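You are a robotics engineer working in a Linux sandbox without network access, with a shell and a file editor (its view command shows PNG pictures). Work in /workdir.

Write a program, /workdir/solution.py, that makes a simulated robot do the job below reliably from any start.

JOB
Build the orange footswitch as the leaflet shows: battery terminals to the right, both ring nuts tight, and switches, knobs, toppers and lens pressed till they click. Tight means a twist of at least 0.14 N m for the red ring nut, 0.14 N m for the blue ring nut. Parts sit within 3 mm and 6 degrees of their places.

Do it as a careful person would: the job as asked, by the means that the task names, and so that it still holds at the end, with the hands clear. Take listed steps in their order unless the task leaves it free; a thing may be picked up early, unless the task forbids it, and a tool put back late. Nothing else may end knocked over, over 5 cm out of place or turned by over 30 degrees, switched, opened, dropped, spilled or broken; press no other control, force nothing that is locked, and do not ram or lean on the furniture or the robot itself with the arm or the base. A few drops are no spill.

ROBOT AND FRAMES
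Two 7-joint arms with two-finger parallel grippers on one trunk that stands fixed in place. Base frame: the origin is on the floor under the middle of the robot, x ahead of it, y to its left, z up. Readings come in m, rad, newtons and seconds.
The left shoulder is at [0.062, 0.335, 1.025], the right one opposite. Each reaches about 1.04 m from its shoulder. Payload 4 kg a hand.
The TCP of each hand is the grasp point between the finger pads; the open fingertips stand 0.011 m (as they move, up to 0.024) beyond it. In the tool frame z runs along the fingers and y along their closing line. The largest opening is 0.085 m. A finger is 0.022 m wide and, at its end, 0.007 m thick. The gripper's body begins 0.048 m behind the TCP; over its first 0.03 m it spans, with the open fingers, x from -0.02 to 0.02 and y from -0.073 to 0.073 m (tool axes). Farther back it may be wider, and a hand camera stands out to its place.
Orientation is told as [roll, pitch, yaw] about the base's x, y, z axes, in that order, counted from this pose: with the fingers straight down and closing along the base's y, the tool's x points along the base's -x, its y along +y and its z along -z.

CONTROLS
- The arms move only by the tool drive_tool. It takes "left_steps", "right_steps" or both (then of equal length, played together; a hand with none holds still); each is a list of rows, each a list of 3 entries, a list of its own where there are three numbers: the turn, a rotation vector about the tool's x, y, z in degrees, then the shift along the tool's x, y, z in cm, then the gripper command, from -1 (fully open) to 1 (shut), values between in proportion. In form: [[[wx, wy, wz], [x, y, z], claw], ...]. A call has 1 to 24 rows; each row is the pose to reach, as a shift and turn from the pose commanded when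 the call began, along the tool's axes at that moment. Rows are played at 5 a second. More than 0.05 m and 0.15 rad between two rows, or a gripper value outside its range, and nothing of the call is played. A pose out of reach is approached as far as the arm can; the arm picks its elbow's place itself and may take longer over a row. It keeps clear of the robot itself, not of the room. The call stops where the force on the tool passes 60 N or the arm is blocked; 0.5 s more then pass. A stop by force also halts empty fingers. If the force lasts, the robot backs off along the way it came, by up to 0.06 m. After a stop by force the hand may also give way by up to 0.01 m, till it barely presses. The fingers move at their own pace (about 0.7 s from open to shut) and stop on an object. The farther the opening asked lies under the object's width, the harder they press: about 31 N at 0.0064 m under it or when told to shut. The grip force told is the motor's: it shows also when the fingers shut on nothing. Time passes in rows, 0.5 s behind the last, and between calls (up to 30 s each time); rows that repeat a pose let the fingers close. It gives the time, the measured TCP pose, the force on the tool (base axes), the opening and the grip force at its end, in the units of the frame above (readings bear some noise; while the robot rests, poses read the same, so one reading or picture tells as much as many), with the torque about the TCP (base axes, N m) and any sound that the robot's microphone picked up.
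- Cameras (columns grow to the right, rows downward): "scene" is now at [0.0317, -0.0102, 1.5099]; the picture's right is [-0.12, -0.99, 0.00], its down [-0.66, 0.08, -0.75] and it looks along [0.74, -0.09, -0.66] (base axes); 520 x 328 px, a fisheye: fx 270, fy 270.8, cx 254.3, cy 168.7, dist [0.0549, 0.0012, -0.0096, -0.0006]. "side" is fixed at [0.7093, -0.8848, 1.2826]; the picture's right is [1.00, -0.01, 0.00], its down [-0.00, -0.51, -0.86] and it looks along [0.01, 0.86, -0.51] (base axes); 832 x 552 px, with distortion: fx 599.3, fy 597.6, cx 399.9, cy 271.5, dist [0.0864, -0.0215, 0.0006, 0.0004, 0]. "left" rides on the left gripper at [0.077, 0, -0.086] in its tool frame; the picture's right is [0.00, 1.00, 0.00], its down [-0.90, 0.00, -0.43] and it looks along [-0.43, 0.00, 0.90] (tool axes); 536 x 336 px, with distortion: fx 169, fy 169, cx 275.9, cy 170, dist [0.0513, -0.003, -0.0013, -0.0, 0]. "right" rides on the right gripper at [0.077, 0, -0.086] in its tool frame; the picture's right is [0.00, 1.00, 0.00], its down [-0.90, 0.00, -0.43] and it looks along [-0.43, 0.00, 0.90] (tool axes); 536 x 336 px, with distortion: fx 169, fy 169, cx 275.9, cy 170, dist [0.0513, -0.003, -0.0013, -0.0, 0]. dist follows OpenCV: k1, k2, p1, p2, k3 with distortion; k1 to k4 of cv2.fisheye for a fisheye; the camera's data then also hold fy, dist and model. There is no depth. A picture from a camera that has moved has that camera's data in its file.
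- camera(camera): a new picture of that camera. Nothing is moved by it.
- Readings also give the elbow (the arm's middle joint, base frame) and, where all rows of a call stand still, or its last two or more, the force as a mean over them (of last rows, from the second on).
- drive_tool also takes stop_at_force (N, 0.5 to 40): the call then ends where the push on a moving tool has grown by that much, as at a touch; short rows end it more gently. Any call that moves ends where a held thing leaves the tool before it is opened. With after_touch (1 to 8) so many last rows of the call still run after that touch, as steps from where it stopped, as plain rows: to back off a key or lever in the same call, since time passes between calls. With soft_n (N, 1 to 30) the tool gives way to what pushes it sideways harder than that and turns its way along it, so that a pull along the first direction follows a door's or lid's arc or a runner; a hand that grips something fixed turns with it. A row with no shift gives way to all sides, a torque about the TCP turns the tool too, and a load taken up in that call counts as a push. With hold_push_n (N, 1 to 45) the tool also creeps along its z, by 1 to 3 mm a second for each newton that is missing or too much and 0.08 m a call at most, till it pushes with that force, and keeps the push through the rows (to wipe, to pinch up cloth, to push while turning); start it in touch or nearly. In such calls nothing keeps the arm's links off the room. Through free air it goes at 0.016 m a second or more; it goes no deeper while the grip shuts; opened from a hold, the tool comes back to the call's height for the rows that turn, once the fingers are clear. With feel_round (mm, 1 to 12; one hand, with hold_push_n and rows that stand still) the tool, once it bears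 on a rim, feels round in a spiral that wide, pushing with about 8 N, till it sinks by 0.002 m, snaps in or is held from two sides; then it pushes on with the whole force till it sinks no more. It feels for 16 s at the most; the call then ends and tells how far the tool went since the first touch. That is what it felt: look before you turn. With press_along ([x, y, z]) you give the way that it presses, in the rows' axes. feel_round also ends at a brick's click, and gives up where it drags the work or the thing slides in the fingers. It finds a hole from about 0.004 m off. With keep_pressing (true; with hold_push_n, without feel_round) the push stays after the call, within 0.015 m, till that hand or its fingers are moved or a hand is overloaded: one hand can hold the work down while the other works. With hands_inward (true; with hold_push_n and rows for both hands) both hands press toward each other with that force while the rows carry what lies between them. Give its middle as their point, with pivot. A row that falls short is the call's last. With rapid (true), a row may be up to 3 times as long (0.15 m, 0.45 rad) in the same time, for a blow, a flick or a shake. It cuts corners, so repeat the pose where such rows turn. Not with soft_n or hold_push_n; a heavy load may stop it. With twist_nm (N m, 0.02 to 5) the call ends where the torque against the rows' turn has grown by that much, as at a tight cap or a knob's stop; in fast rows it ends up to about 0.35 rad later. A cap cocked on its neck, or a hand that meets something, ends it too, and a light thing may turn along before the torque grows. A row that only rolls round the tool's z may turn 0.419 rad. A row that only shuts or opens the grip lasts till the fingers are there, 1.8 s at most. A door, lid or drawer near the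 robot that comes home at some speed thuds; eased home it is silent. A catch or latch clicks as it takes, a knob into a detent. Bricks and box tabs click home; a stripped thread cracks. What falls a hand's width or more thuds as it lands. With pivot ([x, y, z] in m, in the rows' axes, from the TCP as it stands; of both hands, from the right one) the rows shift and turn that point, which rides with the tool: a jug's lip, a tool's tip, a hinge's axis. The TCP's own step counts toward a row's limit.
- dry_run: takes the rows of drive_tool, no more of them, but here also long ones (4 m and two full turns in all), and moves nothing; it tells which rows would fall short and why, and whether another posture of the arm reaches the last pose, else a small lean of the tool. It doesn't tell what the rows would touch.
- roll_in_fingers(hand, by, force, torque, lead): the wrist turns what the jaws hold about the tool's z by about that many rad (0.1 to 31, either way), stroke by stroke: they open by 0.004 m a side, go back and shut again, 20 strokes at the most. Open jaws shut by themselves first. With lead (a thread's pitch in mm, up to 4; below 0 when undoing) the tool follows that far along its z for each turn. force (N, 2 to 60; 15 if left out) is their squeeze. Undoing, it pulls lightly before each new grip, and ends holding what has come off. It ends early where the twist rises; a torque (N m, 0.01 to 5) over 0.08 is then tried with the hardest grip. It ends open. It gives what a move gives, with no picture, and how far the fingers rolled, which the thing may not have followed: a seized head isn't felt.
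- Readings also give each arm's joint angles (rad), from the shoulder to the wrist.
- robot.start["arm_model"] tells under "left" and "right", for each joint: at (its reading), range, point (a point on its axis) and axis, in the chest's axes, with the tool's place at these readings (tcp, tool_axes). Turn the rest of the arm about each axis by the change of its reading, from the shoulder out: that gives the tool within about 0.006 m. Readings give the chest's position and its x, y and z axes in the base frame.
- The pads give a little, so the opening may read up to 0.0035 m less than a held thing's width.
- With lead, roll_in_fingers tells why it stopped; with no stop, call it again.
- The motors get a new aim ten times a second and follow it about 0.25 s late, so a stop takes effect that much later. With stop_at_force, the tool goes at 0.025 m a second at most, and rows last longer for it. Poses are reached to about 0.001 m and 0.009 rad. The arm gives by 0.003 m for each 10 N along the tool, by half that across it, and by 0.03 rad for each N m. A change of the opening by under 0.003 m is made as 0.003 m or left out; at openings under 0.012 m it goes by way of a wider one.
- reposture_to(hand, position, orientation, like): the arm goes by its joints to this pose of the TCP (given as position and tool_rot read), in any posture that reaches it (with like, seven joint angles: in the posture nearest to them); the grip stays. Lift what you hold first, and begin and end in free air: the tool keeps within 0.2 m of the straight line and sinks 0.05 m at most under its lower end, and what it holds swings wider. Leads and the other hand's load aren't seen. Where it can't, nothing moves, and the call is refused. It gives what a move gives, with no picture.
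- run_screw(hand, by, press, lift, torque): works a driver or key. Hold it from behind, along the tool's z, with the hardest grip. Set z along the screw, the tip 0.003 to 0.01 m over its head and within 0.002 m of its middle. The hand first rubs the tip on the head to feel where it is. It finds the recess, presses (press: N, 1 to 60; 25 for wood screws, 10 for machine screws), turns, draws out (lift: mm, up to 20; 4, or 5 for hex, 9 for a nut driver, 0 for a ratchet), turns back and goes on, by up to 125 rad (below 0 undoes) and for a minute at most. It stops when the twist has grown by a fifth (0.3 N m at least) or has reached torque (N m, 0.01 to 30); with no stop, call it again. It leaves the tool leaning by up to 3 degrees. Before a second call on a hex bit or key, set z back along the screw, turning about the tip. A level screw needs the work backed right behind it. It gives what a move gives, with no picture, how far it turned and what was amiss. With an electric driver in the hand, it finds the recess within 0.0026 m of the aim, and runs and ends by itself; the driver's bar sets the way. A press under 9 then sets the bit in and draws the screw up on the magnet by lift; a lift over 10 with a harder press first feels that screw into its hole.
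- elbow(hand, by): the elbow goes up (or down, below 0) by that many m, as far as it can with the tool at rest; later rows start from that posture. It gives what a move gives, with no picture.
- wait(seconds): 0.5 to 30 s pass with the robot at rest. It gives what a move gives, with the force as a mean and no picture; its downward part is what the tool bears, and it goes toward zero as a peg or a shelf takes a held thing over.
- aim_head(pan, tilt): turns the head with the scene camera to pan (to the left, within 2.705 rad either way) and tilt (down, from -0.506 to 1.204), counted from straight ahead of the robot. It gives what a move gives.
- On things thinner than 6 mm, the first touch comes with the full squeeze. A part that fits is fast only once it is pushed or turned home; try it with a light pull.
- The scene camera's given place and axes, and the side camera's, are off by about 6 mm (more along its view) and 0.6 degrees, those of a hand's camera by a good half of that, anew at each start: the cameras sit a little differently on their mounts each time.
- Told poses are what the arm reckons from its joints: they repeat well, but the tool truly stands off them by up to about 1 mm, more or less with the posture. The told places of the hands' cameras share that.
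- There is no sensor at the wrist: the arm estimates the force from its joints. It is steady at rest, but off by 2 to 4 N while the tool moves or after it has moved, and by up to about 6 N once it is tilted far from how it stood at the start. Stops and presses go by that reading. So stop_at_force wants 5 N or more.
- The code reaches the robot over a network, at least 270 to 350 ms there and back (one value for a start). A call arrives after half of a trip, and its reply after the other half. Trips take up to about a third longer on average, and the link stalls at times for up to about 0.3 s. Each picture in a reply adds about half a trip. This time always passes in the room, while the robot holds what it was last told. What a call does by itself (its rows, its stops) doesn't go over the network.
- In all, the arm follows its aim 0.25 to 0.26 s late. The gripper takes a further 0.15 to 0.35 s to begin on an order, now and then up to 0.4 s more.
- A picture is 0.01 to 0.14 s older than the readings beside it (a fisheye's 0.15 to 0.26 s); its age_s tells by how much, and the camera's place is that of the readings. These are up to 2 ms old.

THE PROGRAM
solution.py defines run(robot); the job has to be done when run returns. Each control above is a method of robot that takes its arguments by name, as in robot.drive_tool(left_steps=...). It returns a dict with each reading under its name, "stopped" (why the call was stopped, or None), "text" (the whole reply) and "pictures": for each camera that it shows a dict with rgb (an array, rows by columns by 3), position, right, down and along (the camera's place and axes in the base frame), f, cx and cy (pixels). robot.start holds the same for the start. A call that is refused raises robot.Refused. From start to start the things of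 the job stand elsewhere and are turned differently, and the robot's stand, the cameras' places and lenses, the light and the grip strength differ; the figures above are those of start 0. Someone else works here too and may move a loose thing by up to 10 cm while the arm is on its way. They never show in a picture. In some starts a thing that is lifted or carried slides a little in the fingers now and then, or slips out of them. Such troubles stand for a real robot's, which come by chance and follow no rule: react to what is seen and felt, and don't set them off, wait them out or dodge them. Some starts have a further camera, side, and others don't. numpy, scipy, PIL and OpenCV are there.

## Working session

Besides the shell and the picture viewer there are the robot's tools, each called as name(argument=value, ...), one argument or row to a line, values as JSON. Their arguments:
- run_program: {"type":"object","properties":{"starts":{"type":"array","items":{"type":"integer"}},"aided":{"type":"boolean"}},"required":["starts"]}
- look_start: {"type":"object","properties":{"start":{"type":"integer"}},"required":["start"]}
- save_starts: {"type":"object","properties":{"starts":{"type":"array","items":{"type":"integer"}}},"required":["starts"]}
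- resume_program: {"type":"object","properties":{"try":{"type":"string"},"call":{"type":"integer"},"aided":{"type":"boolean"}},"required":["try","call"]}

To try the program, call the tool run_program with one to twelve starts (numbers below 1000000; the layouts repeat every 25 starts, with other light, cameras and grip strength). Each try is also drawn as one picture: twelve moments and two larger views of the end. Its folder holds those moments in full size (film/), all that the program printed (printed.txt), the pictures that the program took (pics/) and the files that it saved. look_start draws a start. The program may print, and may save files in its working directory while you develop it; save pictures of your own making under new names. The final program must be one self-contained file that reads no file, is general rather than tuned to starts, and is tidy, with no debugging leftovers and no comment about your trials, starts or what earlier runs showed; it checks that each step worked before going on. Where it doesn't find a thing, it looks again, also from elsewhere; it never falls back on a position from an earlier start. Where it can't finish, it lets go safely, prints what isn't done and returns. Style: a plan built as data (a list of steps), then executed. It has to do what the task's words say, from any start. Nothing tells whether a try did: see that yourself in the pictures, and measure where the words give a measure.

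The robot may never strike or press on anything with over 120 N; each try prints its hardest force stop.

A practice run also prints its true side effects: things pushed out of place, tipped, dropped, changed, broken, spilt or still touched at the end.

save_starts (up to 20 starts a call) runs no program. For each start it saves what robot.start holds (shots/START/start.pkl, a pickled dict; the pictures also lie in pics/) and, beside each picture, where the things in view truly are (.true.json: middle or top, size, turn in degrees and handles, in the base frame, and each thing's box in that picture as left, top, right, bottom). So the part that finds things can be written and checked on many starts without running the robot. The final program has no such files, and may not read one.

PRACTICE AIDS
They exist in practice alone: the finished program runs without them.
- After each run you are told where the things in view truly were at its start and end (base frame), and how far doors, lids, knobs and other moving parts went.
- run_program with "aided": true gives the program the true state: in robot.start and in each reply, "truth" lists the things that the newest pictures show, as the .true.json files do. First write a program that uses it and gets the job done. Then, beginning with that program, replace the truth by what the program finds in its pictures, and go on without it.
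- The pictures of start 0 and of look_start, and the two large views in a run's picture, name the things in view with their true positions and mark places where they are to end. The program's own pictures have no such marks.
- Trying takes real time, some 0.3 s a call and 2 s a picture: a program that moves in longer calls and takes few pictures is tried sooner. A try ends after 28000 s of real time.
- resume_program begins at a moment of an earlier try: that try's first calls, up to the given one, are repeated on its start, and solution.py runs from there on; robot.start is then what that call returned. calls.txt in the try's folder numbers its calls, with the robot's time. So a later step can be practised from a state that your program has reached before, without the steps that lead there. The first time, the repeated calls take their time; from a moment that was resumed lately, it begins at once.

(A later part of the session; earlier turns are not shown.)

run_program(
  starts=[5,100,101,103,106,109,112,114,119,122,1007],
  aided=true,
)

```text
start 5: the program ran to its end; ended at 1452 s after 509 calls; force stops 0; side effects: none; picture: runs/017_start5/film.png
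truly, at the start (base frame, m): green battery middle [0.786, 0.255, 0.765], turned -90.0 degrees; nylon washer middle [0.786, -0.29, 0.766], turned -90.0 degrees; nylon washer middle [0.786, -0.37, 0.766], turned -90.0 degrees; circuit card middle [0.681, 0.11, 0.781], turned -90.0 degrees; orange cover middle [0.608, 0.106, 0.776], turned -93.0 degrees; red stomp switch middle [0.689, 0.3, 0.767], turned 90.0 degrees; red ring nut middle [0.703, -0.268, 0.761], turned 169.0 degrees; red switch topper middle [0.55, -0.24, 0.763], turned -31.0 degrees; blue stomp switch middle [0.617, 0.245, 0.767], turned 45.0 degrees; blue ring nut middle [0.712, -0.319, 0.761], turned 158.0 degrees; blue switch topper middle [0.581, -0.337, 0.763], turned 173.0 degrees; fluted knob middle [0.802, -0.422, 0.766], turned 119.0 degrees; fluted knob middle [0.741, -0.46, 0.766], turned -90.0 degrees; fluted knob middle [0.722, -0.412, 0.766], turned 19.0 degrees; yellow lens middle [0.644, -0.43, 0.763], turned 44.0 degrees; footswitch plate middle [0.696, -0.1, 0.772], turned -90.0 degrees
truly, at the end (base frame, m): green battery middle [0.697, -0.101, 0.769], turned -90.0 degrees; nylon washer middle [0.697, -0.169, 0.801], turned -70.0 degrees; nylon washer middle [0.696, -0.033, 0.801], turned -141.0 degrees; circuit card middle [0.697, -0.101, 0.797], turned -89.0 degrees; orange cover middle [0.697, -0.101, 0.78], turned -89.0 degrees; red stomp switch middle [0.696, -0.033, 0.798], turned 90.0 degrees; red ring nut middle [0.696, -0.033, 0.807], turned -170.0 degrees; red switch topper middle [0.55, -0.24, 0.763], turned -31.0 degrees; blue ring nut middle [0.697, -0.169, 0.807], turned -153.0 degrees; blue switch topper middle [0.581, -0.337, 0.763], turned 173.0 degrees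; fluted knob middle [0.802, -0.422, 0.766], turned 119.0 degrees; fluted knob middle [0.741, -0.46, 0.766], turned -90.0 degrees; fluted knob middle [0.722, -0.412, 0.766], turned 19.0 degrees; yellow lens middle [0.644, -0.43, 0.763], turned 44.0 degrees; teal t-shirt middle [0.683, 0.442, 0.788], its own corners (two of the hem, then the upper outer ends) [[0.692, 0.348, 0.748], [0.665, 0.452, 0.747], [0.813, 0.361, 0.757], [0.624, 0.373, 0.746]], the middle of its top edge [0.716, 0.552, 0.75], 12% lying open; folded teal t-shirt middle [0.707, -0.683, 0.774], turned -89.0 degrees
Setback with the blue switch: the fingers met something at the blue switch

start 100: the program ran to its end; ended at 1425 s after 532 calls; force stops 0; side effects: none; picture: runs/017_start100/film.png
truly, at the start (base frame, m): green battery middle [0.775, 0.311, 0.762], turned -77.0 degrees; nylon washer middle [0.786, -0.29, 0.766], turned -90.0 degrees; nylon washer middle [0.786, -0.37, 0.766], turned -90.0 degrees; circuit card middle [0.681, 0.11, 0.781], turned -90.0 degrees; orange cover middle [0.816, 0.084, 0.776], turned 179.0 degrees; red stomp switch middle [0.721, 0.26, 0.782], turned -90.0 degrees; red ring nut middle [0.74, -0.34, 0.761], turned 27.0 degrees; red switch topper middle [0.668, -0.235, 0.763], turned -77.0 degrees; blue stomp switch middle [0.611, 0.27, 0.767], turned -58.0 degrees; blue ring nut middle [0.72, -0.392, 0.761], turned -74.0 degrees; blue switch topper middle [0.622, -0.379, 0.763], turned 60.0 degrees; fluted knob middle [0.796, -0.46, 0.766], turned -90.0 degrees; fluted knob middle [0.763, -0.441, 0.766], turned -170.0 degrees; fluted knob middle [0.67, -0.444, 0.766], turned 32.0 degrees; yellow lens middle [0.533,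 -0.423, 0.751], turned 23.0 degrees; footswitch plate middle [0.696, -0.1, 0.772], turned -90.0 degrees
truly, at the end (base frame, m): green battery middle [0.698, -0.1, 0.769], turned -90.0 degrees; nylon washer middle [0.697, -0.169, 0.801], turned -70.0 degrees; nylon washer middle [0.697, -0.033, 0.801], turned -69.0 degrees; circuit card middle [0.697, -0.101, 0.797], turned -90.0 degrees; orange cover middle [0.697, -0.101, 0.78], turned -90.0 degrees; red stomp switch middle [0.697, -0.032, 0.798], turned -90.0 degrees; red ring nut middle [0.697, -0.032, 0.807], turned 50.0 degrees; red switch topper middle [0.697, -0.032, 0.821], turned -114.0 degrees; blue stomp switch middle [0.697, -0.168, 0.798], turned 0.0 degrees; blue ring nut middle [0.697, -0.168, 0.807], turned -37.0 degrees; blue switch topper middle [0.697, -0.168, 0.821], turned 76.0 degrees; fluted knob middle [0.705, -0.129, 0.81], turned -137.0 degrees; fluted knob middle [0.705, -0.073, 0.81], turned -147.0 degrees; fluted knob middle [0.705, -0.101, 0.81], turned -40.0 degrees; yellow lens middle [0.682, -0.101, 0.807], turned 22.0 degrees; teal t-shirt middle [0.684, 0.441, 0.789], its own corners (two of the hem, then the upper outer ends) [[0.692, 0.348, 0.748], [0.665, 0.452, 0.747], [0.813, 0.361, 0.757], [0.624, 0.372, 0.746]], the middle of its top edge [0.716, 0.552, 0.75], 12% lying open
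done
Setback with the battery: the fingers met something at the battery

start 101: the program ran to its end; ended at 1500 s after 565 calls; force stops 0; side effects: none; picture: runs/017_start101/film.png
truly, at the start (base frame, m): green battery middle [0.817, 0.249, 0.765], turned 113.0 degrees; nylon washer middle [0.786, -0.29, 0.766], turned -90.0 degrees; nylon washer middle [0.786, -0.37, 0.766], turned -90.0 degrees; circuit card middle [0.681, 0.11, 0.781], turned -90.0 degrees; orange cover middle [0.859, -0.004, 0.773], turned 4.0 degrees; red stomp switch middle [0.756, 0.269, 0.767], turned 65.0 degrees; red ring nut middle [0.721, -0.264, 0.761], turned 165.0 degrees; red switch topper middle [0.637, -0.236, 0.763], turned 121.0 degrees; blue stomp switch middle [0.675, 0.302, 0.767], turned 82.0 degrees; blue ring nut middle [0.73, -0.353, 0.761], turned 139.0 degrees; blue switch topper middle [0.68, -0.316, 0.763], turned 132.0 degrees; fluted knob middle [0.819, -0.471, 0.766], turned 72.0 degrees; fluted knob middle [0.718, -0.43, 0.766], turned 84.0 degrees; fluted knob middle [0.637, -0.427, 0.766], turned 103.0 degrees; yellow lens middle [0.513, -0.426, 0.751], turned -54.0 degrees; footswitch plate middle [0.696, -0.1, 0.772], turned -90.0 degrees
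truly, at the end (base frame, m): green battery middle [0.698, -0.099, 0.769], turned -90.0 degrees; nylon washer middle [0.697, -0.168, 0.801], turned -144.0 degrees; nylon washer middle [0.698, -0.032, 0.801], turned -64.0 degrees; circuit card middle [0.697, -0.1, 0.797], turned -90.0 degrees; orange cover middle [0.697, -0.099, 0.78], turned -90.0 degrees; red stomp switch middle [0.697, -0.032, 0.798], turned -180.0 degrees; red ring nut middle [0.697, -0.032, 0.807], turned -171.0 degrees; red switch topper middle [0.697, -0.032, 0.821], turned 133.0 degrees; blue stomp switch middle [0.697, -0.168, 0.798], turned 0.0 degrees; blue ring nut middle [0.697, -0.168, 0.807], turned 149.0 degrees; blue switch topper middle [0.697, -0.168, 0.821], turned 131.0 degrees; fluted knob middle [0.705, -0.1, 0.81], turned 145.0 degrees; fluted knob middle [0.705, -0.128, 0.81], turned 158.0 degrees; fluted knob middle [0.706, -0.072, 0.81], turned 102.0 degrees; yellow lens middle [0.682, -0.1, 0.807], turned -149.0 degrees; teal t-shirt middle [0.684, 0.441, 0.789], its own corners (two of the hem, then the upper outer ends) [[0.692, 0.348, 0.748], [0.665, 0.452, 0.747], [0.813, 0.361, 0.757], [0.624, 0.372, 0.746]], the middle of its top edge [0.716, 0.552, 0.75], 12% lying open
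done

start 103: the program ran to its end; ended at 1525 s after 569 calls; force stops 0; side effects: none; picture: runs/017_start103/film.png
truly, at the start (base frame, m): green battery middle [0.759, 0.411, 0.762], turned -64.0 degrees; nylon washer middle [0.786, -0.19, 0.766], turned -90.0 degrees; nylon washer middle [0.786, -0.27, 0.766], turned -90.0 degrees; circuit card middle [0.681, 0.21, 0.781], turned -90.0 degrees; orange cover middle [0.797, 0.144, 0.776], turned -101.0 degrees; red stomp switch middle [0.691, 0.363, 0.767], turned 166.0 degrees; red ring nut middle [0.741, -0.208, 0.761], turned -143.0 degrees; red switch topper middle [0.607, -0.193, 0.763], turned -86.0 degrees; blue stomp switch middle [0.588, 0.327, 0.767], turned 32.0 degrees; blue ring nut middle [0.721, -0.27, 0.761], turned -90.0 degrees; blue switch topper middle [0.62, -0.262, 0.763], turned 128.0 degrees; fluted knob middle [0.779, -0.34, 0.766], turned 148.0 degrees; fluted knob middle [0.723, -0.361, 0.766], turned 30.0 degrees; fluted knob middle [0.686, -0.36, 0.766], turned -90.0 degrees; yellow lens middle [0.646, -0.337, 0.763], turned 25.0 degrees; footswitch plate middle [0.696, 0.0, 0.772], turned -90.0 degrees
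truly, at the end (base frame, m): green battery middle [0.697, -0.001, 0.769], turned -90.0 degrees; nylon washer middle [0.697, 0.066, 0.801], turned -69.0 degrees; nylon washer middle [0.697, -0.069, 0.801], turned -66.0 degrees; circuit card middle [0.697, -0.002, 0.797], turned -90.0 degrees; orange cover middle [0.697, -0.002, 0.78], turned -90.0 degrees; red stomp switch middle [0.697, 0.067, 0.798], turned 90.0 degrees; red ring nut middle [0.697, 0.067, 0.807], turned -86.0 degrees; red switch topper middle [0.697, 0.067, 0.821], turned -59.0 degrees; blue stomp switch middle [0.697, -0.069, 0.798], turned 90.0 degrees; blue ring nut middle [0.697, -0.069, 0.807], turned -83.0 degrees; blue switch topper middle [0.697, -0.069, 0.821], turned 156.0 degrees; fluted knob middle [0.705, 0.026, 0.81], turned -144.0 degrees; fluted knob middle [0.705, -0.002, 0.81], turned 97.0 degrees; fluted knob middle [0.705, -0.03, 0.81], turned -7.0 degrees; yellow lens middle [0.682, -0.002, 0.807], turned 7.0 degrees; teal t-shirt middle [0.684, 0.541, 0.788], its own corners (two of the hem, then the upper outer ends) [[0.692, 0.448, 0.748], [0.665, 0.552, 0.747], [0.813, 0.461, 0.757], [0.624, 0.472, 0.746]], the middle of its top edge [0.716, 0.652, 0.75], 12% lying open
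done

start 106: the program ran to its end; ended at 1572 s after 568 calls; force stops 0; side effects: none; picture: runs/017_start106/film.png
truly, at the start (base frame, m): green battery middle [0.766, 0.296, 0.765], turned -133.0 degrees; nylon washer middle [0.786, -0.24, 0.766], turned -90.0 degrees; nylon washer middle [0.786, -0.32, 0.766], turned -90.0 degrees; circuit card middle [0.681, 0.16, 0.781], turned -90.0 degrees; orange cover middle [0.851, 0.104, 0.771], turned 89.0 degrees; red stomp switch middle [0.756, 0.367, 0.759], turned 42.0 degrees; red ring nut middle [0.682, -0.188, 0.761], turned -111.0 degrees; red switch topper middle [0.618, -0.191, 0.763], turned -39.0 degrees; blue stomp switch middle [0.571, 0.289, 0.767], turned 84.0 degrees; blue ring nut middle [0.657, -0.299, 0.761], turned 113.0 degrees; blue switch topper middle [0.59, -0.235, 0.763], turned 148.0 degrees; fluted knob middle [0.796, -0.41, 0.766], turned -90.0 degrees; fluted knob middle [0.753, -0.377, 0.766], turned 97.0 degrees; fluted knob middle [0.686, -0.41, 0.766], turned -90.0 degrees; yellow lens middle [0.555, -0.379, 0.763], turned -139.0 degrees; footswitch plate middle [0.696, -0.05, 0.772], turned -90.0 degrees
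truly, at the end (base frame, m): green battery middle [0.697, -0.051, 0.769], turned -90.0 degrees; nylon washer middle [0.697, 0.017, 0.801], turned -70.0 degrees; nylon washer middle [0.698, -0.119, 0.801], turned -18.0 degrees; circuit card middle [0.698, -0.052, 0.797], turned -90.0 degrees; orange cover middle [0.697, -0.051, 0.78], turned -90.0 degrees; red stomp switch middle [0.697, 0.017, 0.798], turned 180.0 degrees; red ring nut middle [0.697, 0.017, 0.807], turned -125.0 degrees; red switch topper middle [0.697, 0.017, 0.821], turned -33.0 degrees; blue stomp switch middle [0.697, -0.119, 0.798], turned 91.0 degrees; blue ring nut middle [0.697, -0.119, 0.807], turned 127.0 degrees; blue switch topper middle [0.697, -0.119, 0.821], turned 151.0 degrees; fluted knob middle [0.706, -0.052, 0.81], turned 48.0 degrees; fluted knob middle [0.706, -0.024, 0.81], turned 131.0 degrees; fluted knob middle [0.706, -0.08, 0.81], turned -11.0 degrees; yellow lens middle [0.683, -0.052, 0.807], turned -113.0 degrees; teal t-shirt middle [0.684, 0.491, 0.789], its own corners (two of the hem, then the upper outer ends) [[0.692, 0.398, 0.748], [0.665, 0.502, 0.747], [0.813, 0.411, 0.757], [0.624, 0.422, 0.746]], the middle of its top edge [0.716, 0.602, 0.75], 12% lying open
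done

start 109: the program ran to its end; ended at 1650 s after 605 calls; force stops 0; side effects: none; picture: runs/017_start109/film.png
truly, at the start (base frame, m): green battery middle [0.793, 0.336, 0.765], turned -58.0 degrees; nylon washer middle [0.786, -0.24, 0.766], turned -90.0 degrees; nylon washer middle [0.786, -0.32, 0.766], turned -90.0 degrees; circuit card middle [0.681, 0.16, 0.781], turned -90.0 degrees; orange cover middle [0.866, 0.226, 0.773], turned 4.0 degrees; red stomp switch middle [0.683, 0.337, 0.767], turned -11.0 degrees; red ring nut middle [0.743, -0.223, 0.761], turned -106.0 degrees; red switch topper middle [0.605, -0.172, 0.763], turned -51.0 degrees; blue stomp switch middle [0.613, 0.385, 0.755], turned 72.0 degrees; blue ring nut middle [0.705, -0.305, 0.761], turned -34.0 degrees; blue switch topper middle [0.602, -0.335, 0.763], turned -13.0 degrees; fluted knob middle [0.763, -0.371, 0.766], turned -176.0 degrees; fluted knob middle [0.72, -0.357, 0.766], turned 129.0 degrees; fluted knob middle [0.686, -0.41, 0.766], turned -90.0 degrees; yellow lens middle [0.646, -0.367, 0.763], turned 165.0 degrees; footswitch plate middle [0.696, -0.05, 0.772], turned -90.0 degrees
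truly, at the end (base frame, m): green battery middle [0.697, -0.051, 0.769], turned -90.0 degrees; nylon washer middle [0.697, 0.017, 0.801], turned -64.0 degrees; nylon washer middle [0.696, -0.119, 0.801], turned -117.0 degrees; circuit card middle [0.697, -0.051, 0.797], turned -90.0 degrees; orange cover middle [0.697, -0.051, 0.78], turned -90.0 degrees; red stomp switch middle [0.697, 0.017, 0.798], turned 180.0 degrees; red ring nut middle [0.697, 0.017, 0.807], turned -86.0 degrees; red switch topper middle [0.697, 0.017, 0.821], turned -33.0 degrees; blue stomp switch middle [0.697, -0.119, 0.798], turned -90.0 degrees; blue ring nut middle [0.697, -0.119, 0.807], turned -24.0 degrees; blue switch topper middle [0.697, -0.119, 0.821], turned 20.0 degrees; fluted knob middle [0.705, -0.023, 0.81], turned -148.0 degrees; fluted knob middle [0.705, -0.079, 0.81], turned -159.0 degrees; fluted knob middle [0.705, -0.051, 0.81], turned 177.0 degrees; yellow lens middle [0.682, -0.051, 0.807], turned 177.0 degrees; teal t-shirt middle [0.678, 0.487, 0.783], its own corners (two of the hem, then the upper outer ends) [[0.693, 0.397, 0.749], [0.664, 0.502, 0.747], [0.814, 0.412, 0.757], [0.624, 0.423, 0.746]], the middle of its top edge [0.716, 0.602, 0.749], 13% lying open
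done
Setback with the blue switch: the fingers met something at the blue switch
Setback with the blue switch: the fingers met something at the blue switch
Setback with the card: the card slipped in the fingers

start 112: the program ran to its end; ended at 1585 s after 585 calls; force stops 0; side effects: none; picture: runs/017_start112/film.png
truly, at the start (base frame, m): green battery middle [0.772, 0.347, 0.765], turned 143.0 degrees; nylon washer middle [0.786, -0.24, 0.766], turned -90.0 degrees; nylon washer middle [0.786, -0.32, 0.766], turned -90.0 degrees; circuit card middle [0.681, 0.16, 0.781], turned -90.0 degrees; orange cover middle [0.863, 0.109, 0.77], turned 85.0 degrees; red stomp switch middle [0.679, 0.319, 0.767], turned 34.0 degrees; red ring nut middle [0.66, -0.235, 0.761], turned -27.0 degrees; red switch topper middle [0.603, -0.164, 0.763], turned -148.0 degrees; blue stomp switch middle [0.644, 0.357, 0.761], turned 88.0 degrees; blue ring nut middle [0.667, -0.292, 0.761], turned -97.0 degrees; blue switch topper middle [0.595, -0.305, 0.763], turned -152.0 degrees; fluted knob middle [0.776, -0.39, 0.766], turned 176.0 degrees; fluted knob middle [0.741, -0.41, 0.766], turned -90.0 degrees; fluted knob middle [0.708, -0.394, 0.766], turned -171.0 degrees; yellow lens middle [0.622, -0.364, 0.763], turned -70.0 degrees; footswitch plate middle [0.696, -0.05, 0.772], turned -90.0 degrees
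truly, at the end (base frame, m): green battery middle [0.697, -0.05, 0.769], turned -90.0 degrees; nylon washer middle [0.697, -0.119, 0.801], turned -66.0 degrees; nylon washer middle [0.696, 0.017, 0.801], turned -69.0 degrees; circuit card middle [0.697, -0.051, 0.797], turned -90.0 degrees; orange cover middle [0.697, -0.05, 0.78], turned -90.0 degrees; red stomp switch middle [0.697, 0.018, 0.798], turned 90.0 degrees; red ring nut middle [0.697, 0.018, 0.807], turned -7.0 degrees; red switch topper middle [0.697, 0.018, 0.821], turned -146.0 degrees; blue stomp switch middle [0.697, -0.118, 0.798], turned 90.0 degrees; blue ring nut middle [0.697, -0.118, 0.807], turned -66.0 degrees; blue switch topper middle [0.697, -0.118, 0.821], turned -148.0 degrees; fluted knob middle [0.705, -0.079, 0.81], turned -121.0 degrees; fluted knob middle [0.705, -0.051, 0.81], turned 32.0 degrees; fluted knob middle [0.705, -0.023, 0.81], turned -164.0 degrees; yellow lens middle [0.682, -0.051, 0.807], turned -46.0 degrees; teal t-shirt middle [0.683, 0.492, 0.788], its own corners (two of the hem, then the upper outer ends) [[0.692, 0.398, 0.748], [0.664, 0.502, 0.747], [0.813, 0.411, 0.757], [0.624, 0.423, 0.746]], the middle of its top edge [0.716, 0.602, 0.75], 12% lying open
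done
Setback with the cover: no way to move the cover was found

start 114: the program ran to its end; ended at 1657 s after 608 calls; force stops 0; side effects: none; picture: runs/017_start114/film.png
truly, at the start (base frame, m): green battery middle [0.786, 0.255, 0.765], turned -90.0 degrees; nylon washer middle [0.786, -0.29, 0.766], turned -90.0 degrees; nylon washer middle [0.786, -0.37, 0.766], turned -90.0 degrees; circuit card middle [0.681, 0.11, 0.781], turned -90.0 degrees; orange cover middle [0.839, -0.008, 0.774], turned -85.0 degrees; red stomp switch middle [0.747, 0.318, 0.76], turned 90.0 degrees; red ring nut middle [0.698, -0.251, 0.761], turned -7.0 degrees; red switch topper middle [0.626, -0.334, 0.763], turned -170.0 degrees; blue stomp switch middle [0.616, 0.272, 0.767], turned -134.0 degrees; blue ring nut middle [0.733, -0.366, 0.761], turned 110.0 degrees; blue switch topper middle [0.605, -0.39, 0.763], turned 49.0 degrees; fluted knob middle [0.84, -0.509, 0.754], turned -88.0 degrees; fluted knob middle [0.703, -0.419, 0.766], turned 41.0 degrees; fluted knob middle [0.682, -0.475, 0.766], turned 87.0 degrees; yellow lens middle [0.661, -0.422, 0.763], turned 98.0 degrees; footswitch plate middle [0.696, -0.1, 0.772], turned -90.0 degrees
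truly, at the end (base frame, m): green battery middle [0.697, -0.101, 0.769], turned -90.0 degrees; nylon washer middle [0.696, -0.033, 0.801], turned 5.0 degrees; nylon washer middle [0.696, -0.169, 0.801], turned -5.0 degrees; circuit card middle [0.697, -0.1, 0.797], turned -90.0 degrees; orange cover middle [0.696, -0.1, 0.78], turned -90.0 degrees; red stomp switch middle [0.696, -0.032, 0.798], turned 180.0 degrees; red ring nut middle [0.696, -0.032, 0.807], turned 7.0 degrees; red switch topper middle [0.696, -0.032, 0.821], turned -130.0 degrees; blue stomp switch middle [0.696, -0.168, 0.798], turned 0.0 degrees; blue ring nut middle [0.696, -0.168, 0.807], turned 129.0 degrees; blue switch topper middle [0.696, -0.168, 0.821], turned 70.0 degrees; fluted knob middle [0.705, -0.1, 0.81], turned -8.0 degrees; fluted knob middle [0.705, -0.072, 0.81], turned 46.0 degrees; fluted knob middle [0.705, -0.128, 0.81], turned 118.0 degrees; yellow lens middle [0.682, -0.1, 0.807], turned 120.0 degrees; teal t-shirt middle [0.684, 0.441, 0.789], its own corners (two of the hem, then the upper outer ends) [[0.692, 0.348, 0.748], [0.665, 0.452, 0.747], [0.813, 0.361, 0.757], [0.624, 0.372, 0.746]], the middle of its top edge [0.716, 0.552, 0.75], 12% lying open
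done
Setback with the red switch: the fingers met something at the red switch

start 119: the program ran to its end; ended at 1742 s after 665 calls; force stops 0; side effects: none; picture: runs/017_start119/film.png
truly, at the start (base frame, m): green battery middle [0.769, 0.346, 0.765], turned 114.0 degrees; nylon washer middle [0.786, -0.24, 0.766], turned -90.0 degrees; nylon washer middle [0.786, -0.32, 0.766], turned -90.0 degrees; circuit card middle [0.681, 0.16, 0.781], turned -90.0 degrees; orange cover middle [0.86, 0.147, 0.764], turned -90.0 degrees; red stomp switch middle [0.64, 0.349, 0.767], turned 107.0 degrees; red ring nut middle [0.7, -0.235, 0.761], turned -173.0 degrees; red switch topper middle [0.612, -0.259, 0.763], turned -165.0 degrees; blue stomp switch middle [0.583, 0.331, 0.767], turned -22.0 degrees; blue ring nut middle [0.716, -0.296, 0.761], turned 122.0 degrees; blue switch topper middle [0.549, -0.291, 0.763], turned -62.0 degrees; fluted knob middle [0.796, -0.372, 0.766], turned 8.0 degrees; fluted knob middle [0.725, -0.359, 0.766], turned -138.0 degrees; fluted knob middle [0.686, -0.41, 0.766], turned -90.0 degrees; yellow lens middle [0.587, -0.355, 0.763], turned -40.0 degrees; footswitch plate middle [0.696, -0.05, 0.772], turned -90.0 degrees
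truly, at the end (base frame, m): green battery middle [0.696, -0.05, 0.769], turned -90.0 degrees; nylon washer middle [0.695, -0.118, 0.801], turned -71.0 degrees; nylon washer middle [0.695, 0.017, 0.801], turned -96.0 degrees; circuit card middle [0.696, -0.051, 0.797], turned -90.0 degrees; orange cover middle [0.696, -0.051, 0.78], turned -90.0 degrees; red stomp switch middle [0.696, 0.018, 0.798], turned 90.0 degrees; red ring nut middle [0.696, 0.018, 0.807], turned -154.0 degrees; red switch topper middle [0.696, 0.018, 0.821], turned -151.0 degrees; blue stomp switch middle [0.696, -0.118, 0.798], turned 91.0 degrees; blue ring nut middle [0.696, -0.118, 0.807], turned 143.0 degrees; blue switch topper middle [0.696, -0.118, 0.821], turned -44.0 degrees; fluted knob middle [0.704, -0.051, 0.81], turned 72.0 degrees; fluted knob middle [0.704, -0.023, 0.81], turned -118.0 degrees; fluted knob middle [0.704, -0.079, 0.81], turned -47.0 degrees; yellow lens middle [0.681, -0.051, 0.807], turned 50.0 degrees; teal t-shirt middle [0.683, 0.492, 0.789], its own corners (two of the hem, then the upper outer ends) [[0.692, 0.398, 0.748], [0.664, 0.502, 0.747], [0.812, 0.411, 0.757], [0.624, 0.423, 0.746]], the middle of its top edge [0.716, 0.602, 0.75], 12% lying open
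done
Setback with the cover: the cover couldn't be got into a good grip

start 122: the program ran to its end; ended at 1528 s after 670 calls; force stops 0; side effects: none; picture: runs/017_start122/film.png
truly, at the start (base frame, m): green battery middle [0.815, 0.301, 0.765], turned -11.0 degrees; nylon washer middle [0.786, -0.24, 0.766], turned -90.0 degrees; nylon washer middle [0.786, -0.32, 0.766], turned -90.0 degrees; circuit card middle [0.681, 0.16, 0.781], turned -90.0 degrees; orange cover middle [0.847, 0.173, 0.772], turned 92.0 degrees; red stomp switch middle [0.739, 0.338, 0.767], turned 31.0 degrees; red ring nut middle [0.677, -0.193, 0.761], turned 31.0 degrees; red switch topper middle [0.563, -0.276, 0.763], turned -171.0 degrees; blue stomp switch middle [0.6, 0.36, 0.761], turned 161.0 degrees; blue ring nut middle [0.604, -0.318, 0.761], turned 127.0 degrees; blue switch topper middle [0.505, -0.348, 0.751], turned -3.0 degrees; fluted knob middle [0.778, -0.36, 0.766], turned 33.0 degrees; fluted knob middle [0.726, -0.36, 0.766], turned -80.0 degrees; fluted knob middle [0.66, -0.368, 0.766], turned 43.0 degrees; yellow lens middle [0.516, -0.377, 0.752], turned -170.0 degrees; footswitch plate middle [0.696, -0.05, 0.772], turned -90.0 degrees
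truly, at the end (base frame, m): green battery middle [0.697, -0.05, 0.769], turned -90.0 degrees; nylon washer middle [0.786, -0.24, 0.766], turned -90.0 degrees; nylon washer middle [0.786, -0.32, 0.766], turned -90.0 degrees; circuit card middle [0.681, 0.16, 0.781], turned -90.0 degrees; orange cover middle [0.848, 0.173, 0.772], turned 92.0 degrees; red stomp switch middle [0.696, 0.017, 0.798], turned -180.0 degrees; red ring nut middle [0.677, -0.193, 0.761], turned 31.0 degrees; red switch topper middle [0.563, -0.276, 0.763], turned -171.0 degrees; blue stomp switch middle [0.697, -0.114, 0.8], turned -179.0 degrees; blue ring nut middle [0.604, -0.318, 0.761], turned 127.0 degrees; blue switch topper middle [0.505, -0.348, 0.751], turned -3.0 degrees; fluted knob middle [0.778, -0.36, 0.766], turned 33.0 degrees; fluted knob middle [0.726, -0.36, 0.766], turned -80.0 degrees; fluted knob middle [0.66, -0.368, 0.766], turned 43.0 degrees; yellow lens middle [0.516, -0.377, 0.752], turned -170.0 degrees; teal t-shirt middle [0.68, 0.493, 0.786], its own corners (two of the hem, then the upper outer ends) [[0.692, 0.397, 0.748], [0.665, 0.502, 0.747], [0.814, 0.413, 0.757], [0.624, 0.423, 0.746]], the middle of its top edge [0.716, 0.602, 0.75], 13% lying open
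FAILED at 2 blue switch
Setback with the blue switch: the blue switch hasn't clicked
Setback with the blue switch: the blue switch isn't to be found
Setback with the blue switch: the blue switch isn't to be found
Setback with the blue switch: the blue switch isn't to be found
Setback with the blue switch: the blue switch isn't to be found
Setback with the blue switch: the blue switch isn't to be found

start 1007: the program ran to its end; ended at 962 s after 417 calls; force stops 0; side effects: none; picture: runs/017_start1007/film.png
truly, at the start (base frame, m): green battery middle [0.786, 0.305, 0.765], turned -90.0 degrees; nylon washer middle [0.786, -0.24, 0.766], turned -90.0 degrees; nylon washer middle [0.786, -0.32, 0.766], turned -90.0 degrees; circuit card middle [0.681, 0.16, 0.781], turned -90.0 degrees; orange cover middle [0.844, 0.082, 0.774], turned -61.0 degrees; red stomp switch middle [0.746, 0.29, 0.767], turned -117.0 degrees; red ring nut middle [0.732, -0.222, 0.761], turned 2.0 degrees; red switch topper middle [0.596, -0.218, 0.763], turned -130.0 degrees; blue stomp switch middle [0.701, 0.346, 0.767], turned 115.0 degrees; blue ring nut middle [0.664, -0.299, 0.761], turned 154.0 degrees; blue switch topper middle [0.616, -0.321, 0.763], turned 82.0 degrees; fluted knob middle [0.819, -0.4, 0.766], turned -123.0 degrees; fluted knob middle [0.76, -0.367, 0.766], turned -129.0 degrees; fluted knob middle [0.676, -0.362, 0.766], turned -150.0 degrees; yellow lens middle [0.636, -0.37, 0.763], turned 44.0 degrees; footswitch plate middle [0.696, -0.05, 0.772], turned -90.0 degrees
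truly, at the end (base frame, m): green battery middle [0.696, -0.05, 0.769], turned -90.0 degrees; nylon washer middle [0.786, -0.24, 0.766], turned -90.0 degrees; nylon washer middle [0.786, -0.32, 0.766], turned -90.0 degrees; circuit card middle [0.68, 0.157, 0.781], turned -92.0 degrees; orange cover middle [0.844, 0.082, 0.774], turned -61.0 degrees; red stomp switch middle [0.749, 0.292, 0.767], turned -98.0 degrees; red ring nut middle [0.732, -0.222, 0.761], turned 2.0 degrees; red switch topper middle [0.596, -0.218, 0.763], turned -130.0 degrees; blue stomp switch middle [0.701, 0.346, 0.767], turned 115.0 degrees; blue ring nut middle [0.664, -0.299, 0.761], turned 154.0 degrees; blue switch topper middle [0.616, -0.321, 0.763], turned 82.0 degrees; fluted knob middle [0.819, -0.4, 0.766], turned -123.0 degrees; fluted knob middle [0.76, -0.367, 0.766], turned -129.0 degrees; fluted knob middle [0.676, -0.362, 0.766], turned -150.0 degrees; yellow lens middle [0.636, -0.37, 0.763], turned 44.0 degrees; teal t-shirt middle [0.684, 0.491, 0.789], its own corners (two of the hem, then the upper outer ends) [[0.692, 0.398, 0.748], [0.665, 0.502, 0.747], [0.813, 0.411, 0.757], [0.624, 0.422, 0.746]], the middle of its top edge [0.716, 0.602, 0.75], 12% lying open
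FAILED at 1 red switch
Setback with the red switch: something is in the way of putting the red switch down
Setback with the red switch: the fingers met something at the red switch
Setback with the red switch: something is in the way of putting the red switch down
Setback with the red switch: something is in the way of putting the red switch down
Setback with the red switch: something is in the way of putting the red switch down
Setback with the red switch: something is in the way of putting the red switch down
```

```bash
cd /workdir/runs; grep -h "EXP\|heard\|workdir\|tmp" 017_start5/log.txt | cut -c1-190; cat > ../dev/sum.sh <<'E'
#!/bin/bash
# sum.sh RUNPREFIX : the unusual events of each try
for d in /workdir/runs/$1*; do echo "## $(basename $d) $(grep '===== end' $d/log.txt | cut -c10-)"; grep -a "=====\|^hover\|^mounted\|^examine\|^rim\|Setb\|wrong\|^seek\|^thumb\|^  call\|^in hand\|Error\|^nut" $d/log.txt | awk '/=====/{st=$2} /^hover/&&$2<0.5{printf "%s:h%s ",st,$2} /^examine/{v=($4+0>0&&$4+0<1.3&&$3+0>=2)?$4:($5+0<1.3&&$4+0>=2?$5:$6); if(v<0.62)printf "%s:e%s ",st,v} /^mounted/&&$3<0.6{printf "%s:M%s/%s ",st,$2,$3} /^rim/{printf "%s:rim ",st} /^thumb.*(True|False)/{printf "%s:thumb%s ",st,$3} /^seek/{printf "%s:seek ",st} /Setb|wrong|Error/{printf "\n   %s:%s ",st,substr($0,1,140)} /^  call/&&!/snap|torque asked|it sank/{printf "\n   %s:%s ",st,substr($0,1,140)} END{print ""}'; done
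E
chmod +x ../dev/sum.sh; ../dev/sum.sh 017
```

```text
/workdir/runs/017_start5 ['stopped', 'text', 'clock', 'chest position', 'chest axes', 'head pan, tilt', 'truth', 'pictures', 'arm_model']
  call 105  ['heard: snap']
  call 214  ['heard: snap']
EXP start [(-170.0, [0.803, 0.811])] tool yaw -97.7 [-0.05, -0.25, 0.15]
EXP -0.6 0.1 0.0 the twist at the wrist rose to the torque asked for [(-164.0, [0.803, 0.811])] tool yaw -97.2 [-0.11, 0.03, -0.03]
EXP -0.6 0.14 -0.035 the twist at the wrist rose to the torque asked for [(-162.0, [0.803, 0.811])] tool yaw -94.8 [-0.38, 0.14, -0.02]
EXP -0.6 0.2 -0.593 None [(-127.0, [0.803, 0.811])] tool yaw -59.4 [-0.05, 0.22, -0.03]
EXP -0.6 0.3 -0.593 None [(-92.0, [0.803, 0.811])] tool yaw -63.3 [-0.01, 0.15, 0.02]
EXP 3 0.1 0.733 the twist at the wrist rose to the torque asked for [(-151.0, [0.803, 0.811])] tool yaw -127.4 [-0.16, 0.04, 0.03]
EXP 1 0.14 0.035 the twist at the wrist rose to the torque asked for [(-166.0, [0.803, 0.811])] tool yaw -103.4 [-0.42, 0.08, -0.01]
EXP 1 0.2 0.035 the twist at the wrist rose to the torque asked for [(-170.0, [0.803, 0.811])] tool yaw -102.6 [-0.15, 0.1, -0.02]
EXP 1 0.25 0.035 the twist at the wrist rose to the torque asked for [(-170.0, [0.803, 0.811])] tool yaw -104.2 [-0.11, 0.04, 0.03]
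EXP 1 0.35 0.035 the twist at the wrist rose to the torque asked for [(-170.0, [0.803, 0.811])] tool yaw -107.0 [-0.32, 0.16, 0.06]
EXP 1 0.5 0.995 None [(-170.0, [0.803, 0.811])] tool yaw -154.9 [-0.23, -0.02, 0.14]
EXP 1 0.7 0.995 None [(-170.0, [0.803, 0.811])] tool yaw -155.0 [-0.18, 0.09, 0.06]
EXP 1 1.0 0.995 None [(-170.0, [0.803, 0.811])] tool yaw -155.2 [-0.33, 0.29, -0.04]
EXP start [(159.0, [0.803, 0.811])] tool yaw -108.5 [-0.47, 0.16, 0.02]
EXP shut [(159.0, [0.803, 0.811])] tool yaw -108.5 [-0.48, 0.14, -0.01]
EXP -1 [(159.0, [0.803, 0.811])] tool yaw -109.1 [-0.45, 0.09, 0.26]
EXP -2 [(159.0, [0.803, 0.811])] tool yaw -110.3 [-0.49, -0.03, 0.17]
EXP -3 [(159.0, [0.803, 0.811])] tool yaw -111.5 [-0.25, 0.02, 0.18]
EXP -4 [(159.0, [0.803, 0.811])] tool yaw -112.3 [-0.3, 0.13, 0.22]
EXP -5 [(159.0, [0.803, 0.811])] tool yaw -113.5 [-0.14, 0.24, 0.1]
EXP -6 [(159.0, [0.803, 0.811])] tool yaw -114.3 [-0.13, 0.33, 0.16]
EXP -7 [(159.0, [0.803, 0.811])] tool yaw -115.4 [-0.06, 0.36, 0.1]
EXP -8 [(159.0, [0.803, 0.811])] tool yaw -116.3 [-0.04, 0.23, 0.27]
EXP -9 [(159.0, [0.803, 0.811])] tool yaw -117.4 [-0.11, 0.31, 0.21]
EXP -10 [(159.0, [0.803, 0.811])] tool yaw -118.3 [-0.11, 0.26, 0.17]
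EXP -11 [(159.0, [0.803, 0.811])] tool yaw -119.5 [-0.21, 0.17, 0.19]
EXP -12 [(159.0, [0.803, 0.811])] tool yaw -120.4 [-0.11, 0.14, 0.04]
EXP -15 [(159.0, [0.803, 0.811])] tool yaw -123.4 [-0.11, 0.25, -0.02]
EXP -20 [(159.0, [0.803, 0.811])] tool yaw -129.0 [-0.18, 0.25, -0.19]
EXP -10 [(169.0, [0.803, 0.811])] tool yaw -118.9 [-0.27, -0.09, -0.14]
EXP -5 [(174.0, [0.803, 0.811])] tool yaw -113.9 [-0.16, 0.0, -0.17]
EXP 0 [(179.0, [0.803, 0.811])] tool yaw -108.8 [-0.11, -0.04, -0.13]
EXP 3 [(-177.0, [0.803, 0.811])] tool yaw -106.0 [-0.09, 0.19, 0.08]
EXP 6 [(-172.0, [0.803, 0.811])] tool yaw -102.9 [0.12, 0.12, 0.03]
EXP 10 [(-168.0, [0.803, 0.811])] tool yaw -98.8 [-0.06, 0.03, -0.1]
EXP 15 [(-163.0, [0.803, 0.811])] tool yaw -93.8 [0.0, -0.07, -0.03]
EXP 25 [(-153.0, [0.803, 0.811])] tool yaw -83.6 [0.13, 0.3, -0.06]
## 017_start100  call 532 clock 1424.4 real 1617 cpu 43
0:h-0.07 0:e 
   0:Setback with the battery: the fingers met something at the battery 12:rim 12:thumbFalse 12:thumbTrue 13:rim 13:thumbTrue 
## 017_start1007  call 417 clock 961.5 real 961 cpu 74
0:h-0.07 0:e 
   1:Setback with the red switch: something is in the way of putting the red switch down 
   1:Setback with the red switch: the fingers met something at the red switch 
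   1:Setback with the red switch: something is in the way of putting the red switch down 
   1:Setback with the red switch: something is in the way of putting the red switch down 
   1:Setback with the red switch: something is in the way of putting the red switch down 
   1:Setback with the red switch: something is in the way of putting the red switch down 
## 017_start101  call 565 clock 1500.1 real 1593 cpu 38
0:M0.56/0.59 1:e0.0 
   14:  call 510 stopped in row 1 (right hand): the held thing left the tool; the commanded pose is now the measured one [] 
   14:wrong width 0.0 14:thumbTrue 
## 017_start103  call 569 clock 1525.0 real 1622 cpu 34

   4:wrong width 60.5 
   4:wrong width 60.5 
   4:wrong width 60.5 
   4:wrong width 60.5 9:rim 10:thumbTrue 12:thumbTrue 13:rim 
## 017_start106  call 568 clock 1571.3 real 1697 cpu 37
2:rim 
   4:wrong width 67.2 
   4:wrong width 66.0 
   4:wrong width 66.0 6:rim 10:rim 11:rim 12:thumbTrue 13:thumbTrue 
## 017_start109  call 605 clock 1650.1 real 1918 cpu 57
1:h0.0 1:e0.0 
   2:Setback with the blue switch: the fingers met something at the blue switch 
   2:Setback with the blue switch: the fingers met something at the blue switch 
   3:Setback with the card: the card slipped in the fingers 
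## 017_start112  call 585 clock 1584.4 real 1686 cpu 43
2:rim 
   4:wrong width 61.1 
   4:wrong width 62.7 
   4:wrong width 62.4 
   4:  call 217 stopped in row 1 (left hand): the held thing left the tool; the commanded pose is now the measured one [] 
   4:wrong width 3.8 
   4:Setback with the cover: no way to move the cover was found 
   4:wrong width 64.6 
   4:wrong width 64.6 6:rim 12:thumbTrue 13:rim 
## 017_start114  call 608 clock 1656.8 real 1671 cpu 54

   1:Setback with the red switch: the fingers met something at the red switch 1:rim 3:rim 
   4:wrong width 64.4 
   4:wrong width 66.9 
   4:wrong width 66.4 10:e0.61 10:e0.61 10:h0.45 
## 017_start119  call 665 clock 1741.7 real 1744 cpu 49
0:e 1:rim 2:rim 3:M0.5/0.49 
   4:wrong width 61.5 
   4:wrong width 61.5 
   4:wrong width 60.4 
   4:wrong width 62.7 
   4:wrong width 62.7 
   4:wrong width 63.2 
   4:wrong width 63.2 
   4:wrong width 60.9 
   4:Setback with the cover: the cover couldn't be got into a good grip 
   4:wrong width 64.8 
   4:wrong width 62.4 6:h0.29 9:rim 
## 017_start122  call 670 clock 1527.4 real 1354 cpu 90
2:rim 2:thumbFalse 2:thumbFalse 
   2:Setback with the blue switch: the blue switch hasn't clicked 2:seek 2:seek 2:seek 2:seek 2:seek 2:seek 2:seek 2:seek 2:seek 2:seek 2:seek 2:seek 2:seek 2:seek 2:seek 2:seek 2:seek 2:seek 2:seek 2:seek 2:seek 2:seek 2:seek 
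   2:Setback with the blue switch: the blue switch isn't to be found 2:seek 2:seek 2:seek 2:seek 2:seek 2:seek 2:seek 2:seek 2:seek 2:seek 2:seek 2:seek 2:seek 2:seek 2:seek 2:seek 2:seek 2:seek 2:seek 2:seek 2:seek 2:seek 2:seek 
   2:Setback with the blue switch: the blue switch isn't to be found 2:seek 2:seek 2:seek 2:seek 2:seek 2:seek 2:seek 2:seek 2:seek 2:seek 2:seek 2:seek 2:seek 2:seek 2:seek 2:seek 2:seek 2:seek 2:seek 2:seek 2:seek 2:seek 2:seek 
   2:Setback with the blue switch: the blue switch isn't to be found 2:seek 2:seek 2:seek 2:seek 2:seek 2:seek 2:seek 2:seek 2:seek 2:seek 2:seek 2:seek 2:seek 2:seek 2:seek 2:seek 2:seek 2:seek 2:seek 2:seek 2:seek 2:seek 2:seek 
   2:Setback with the blue switch: the blue switch isn't to be found 2:seek 2:seek 2:seek 2:seek 2:seek 2:seek 2:seek 2:seek 2:seek 2:seek 2:seek 2:seek 2:seek 2:seek 2:seek 2:seek 2:seek 2:seek 2:seek 2:seek 2:seek 2:seek 2:seek 
   2:Setback with the blue switch: the blue switch isn't to be found 
## 017_start5  call 509 clock 1452.2 real 1793 cpu 34
0:e 
   2:Setback with the blue switch: the fingers met something at the blue switch 
```

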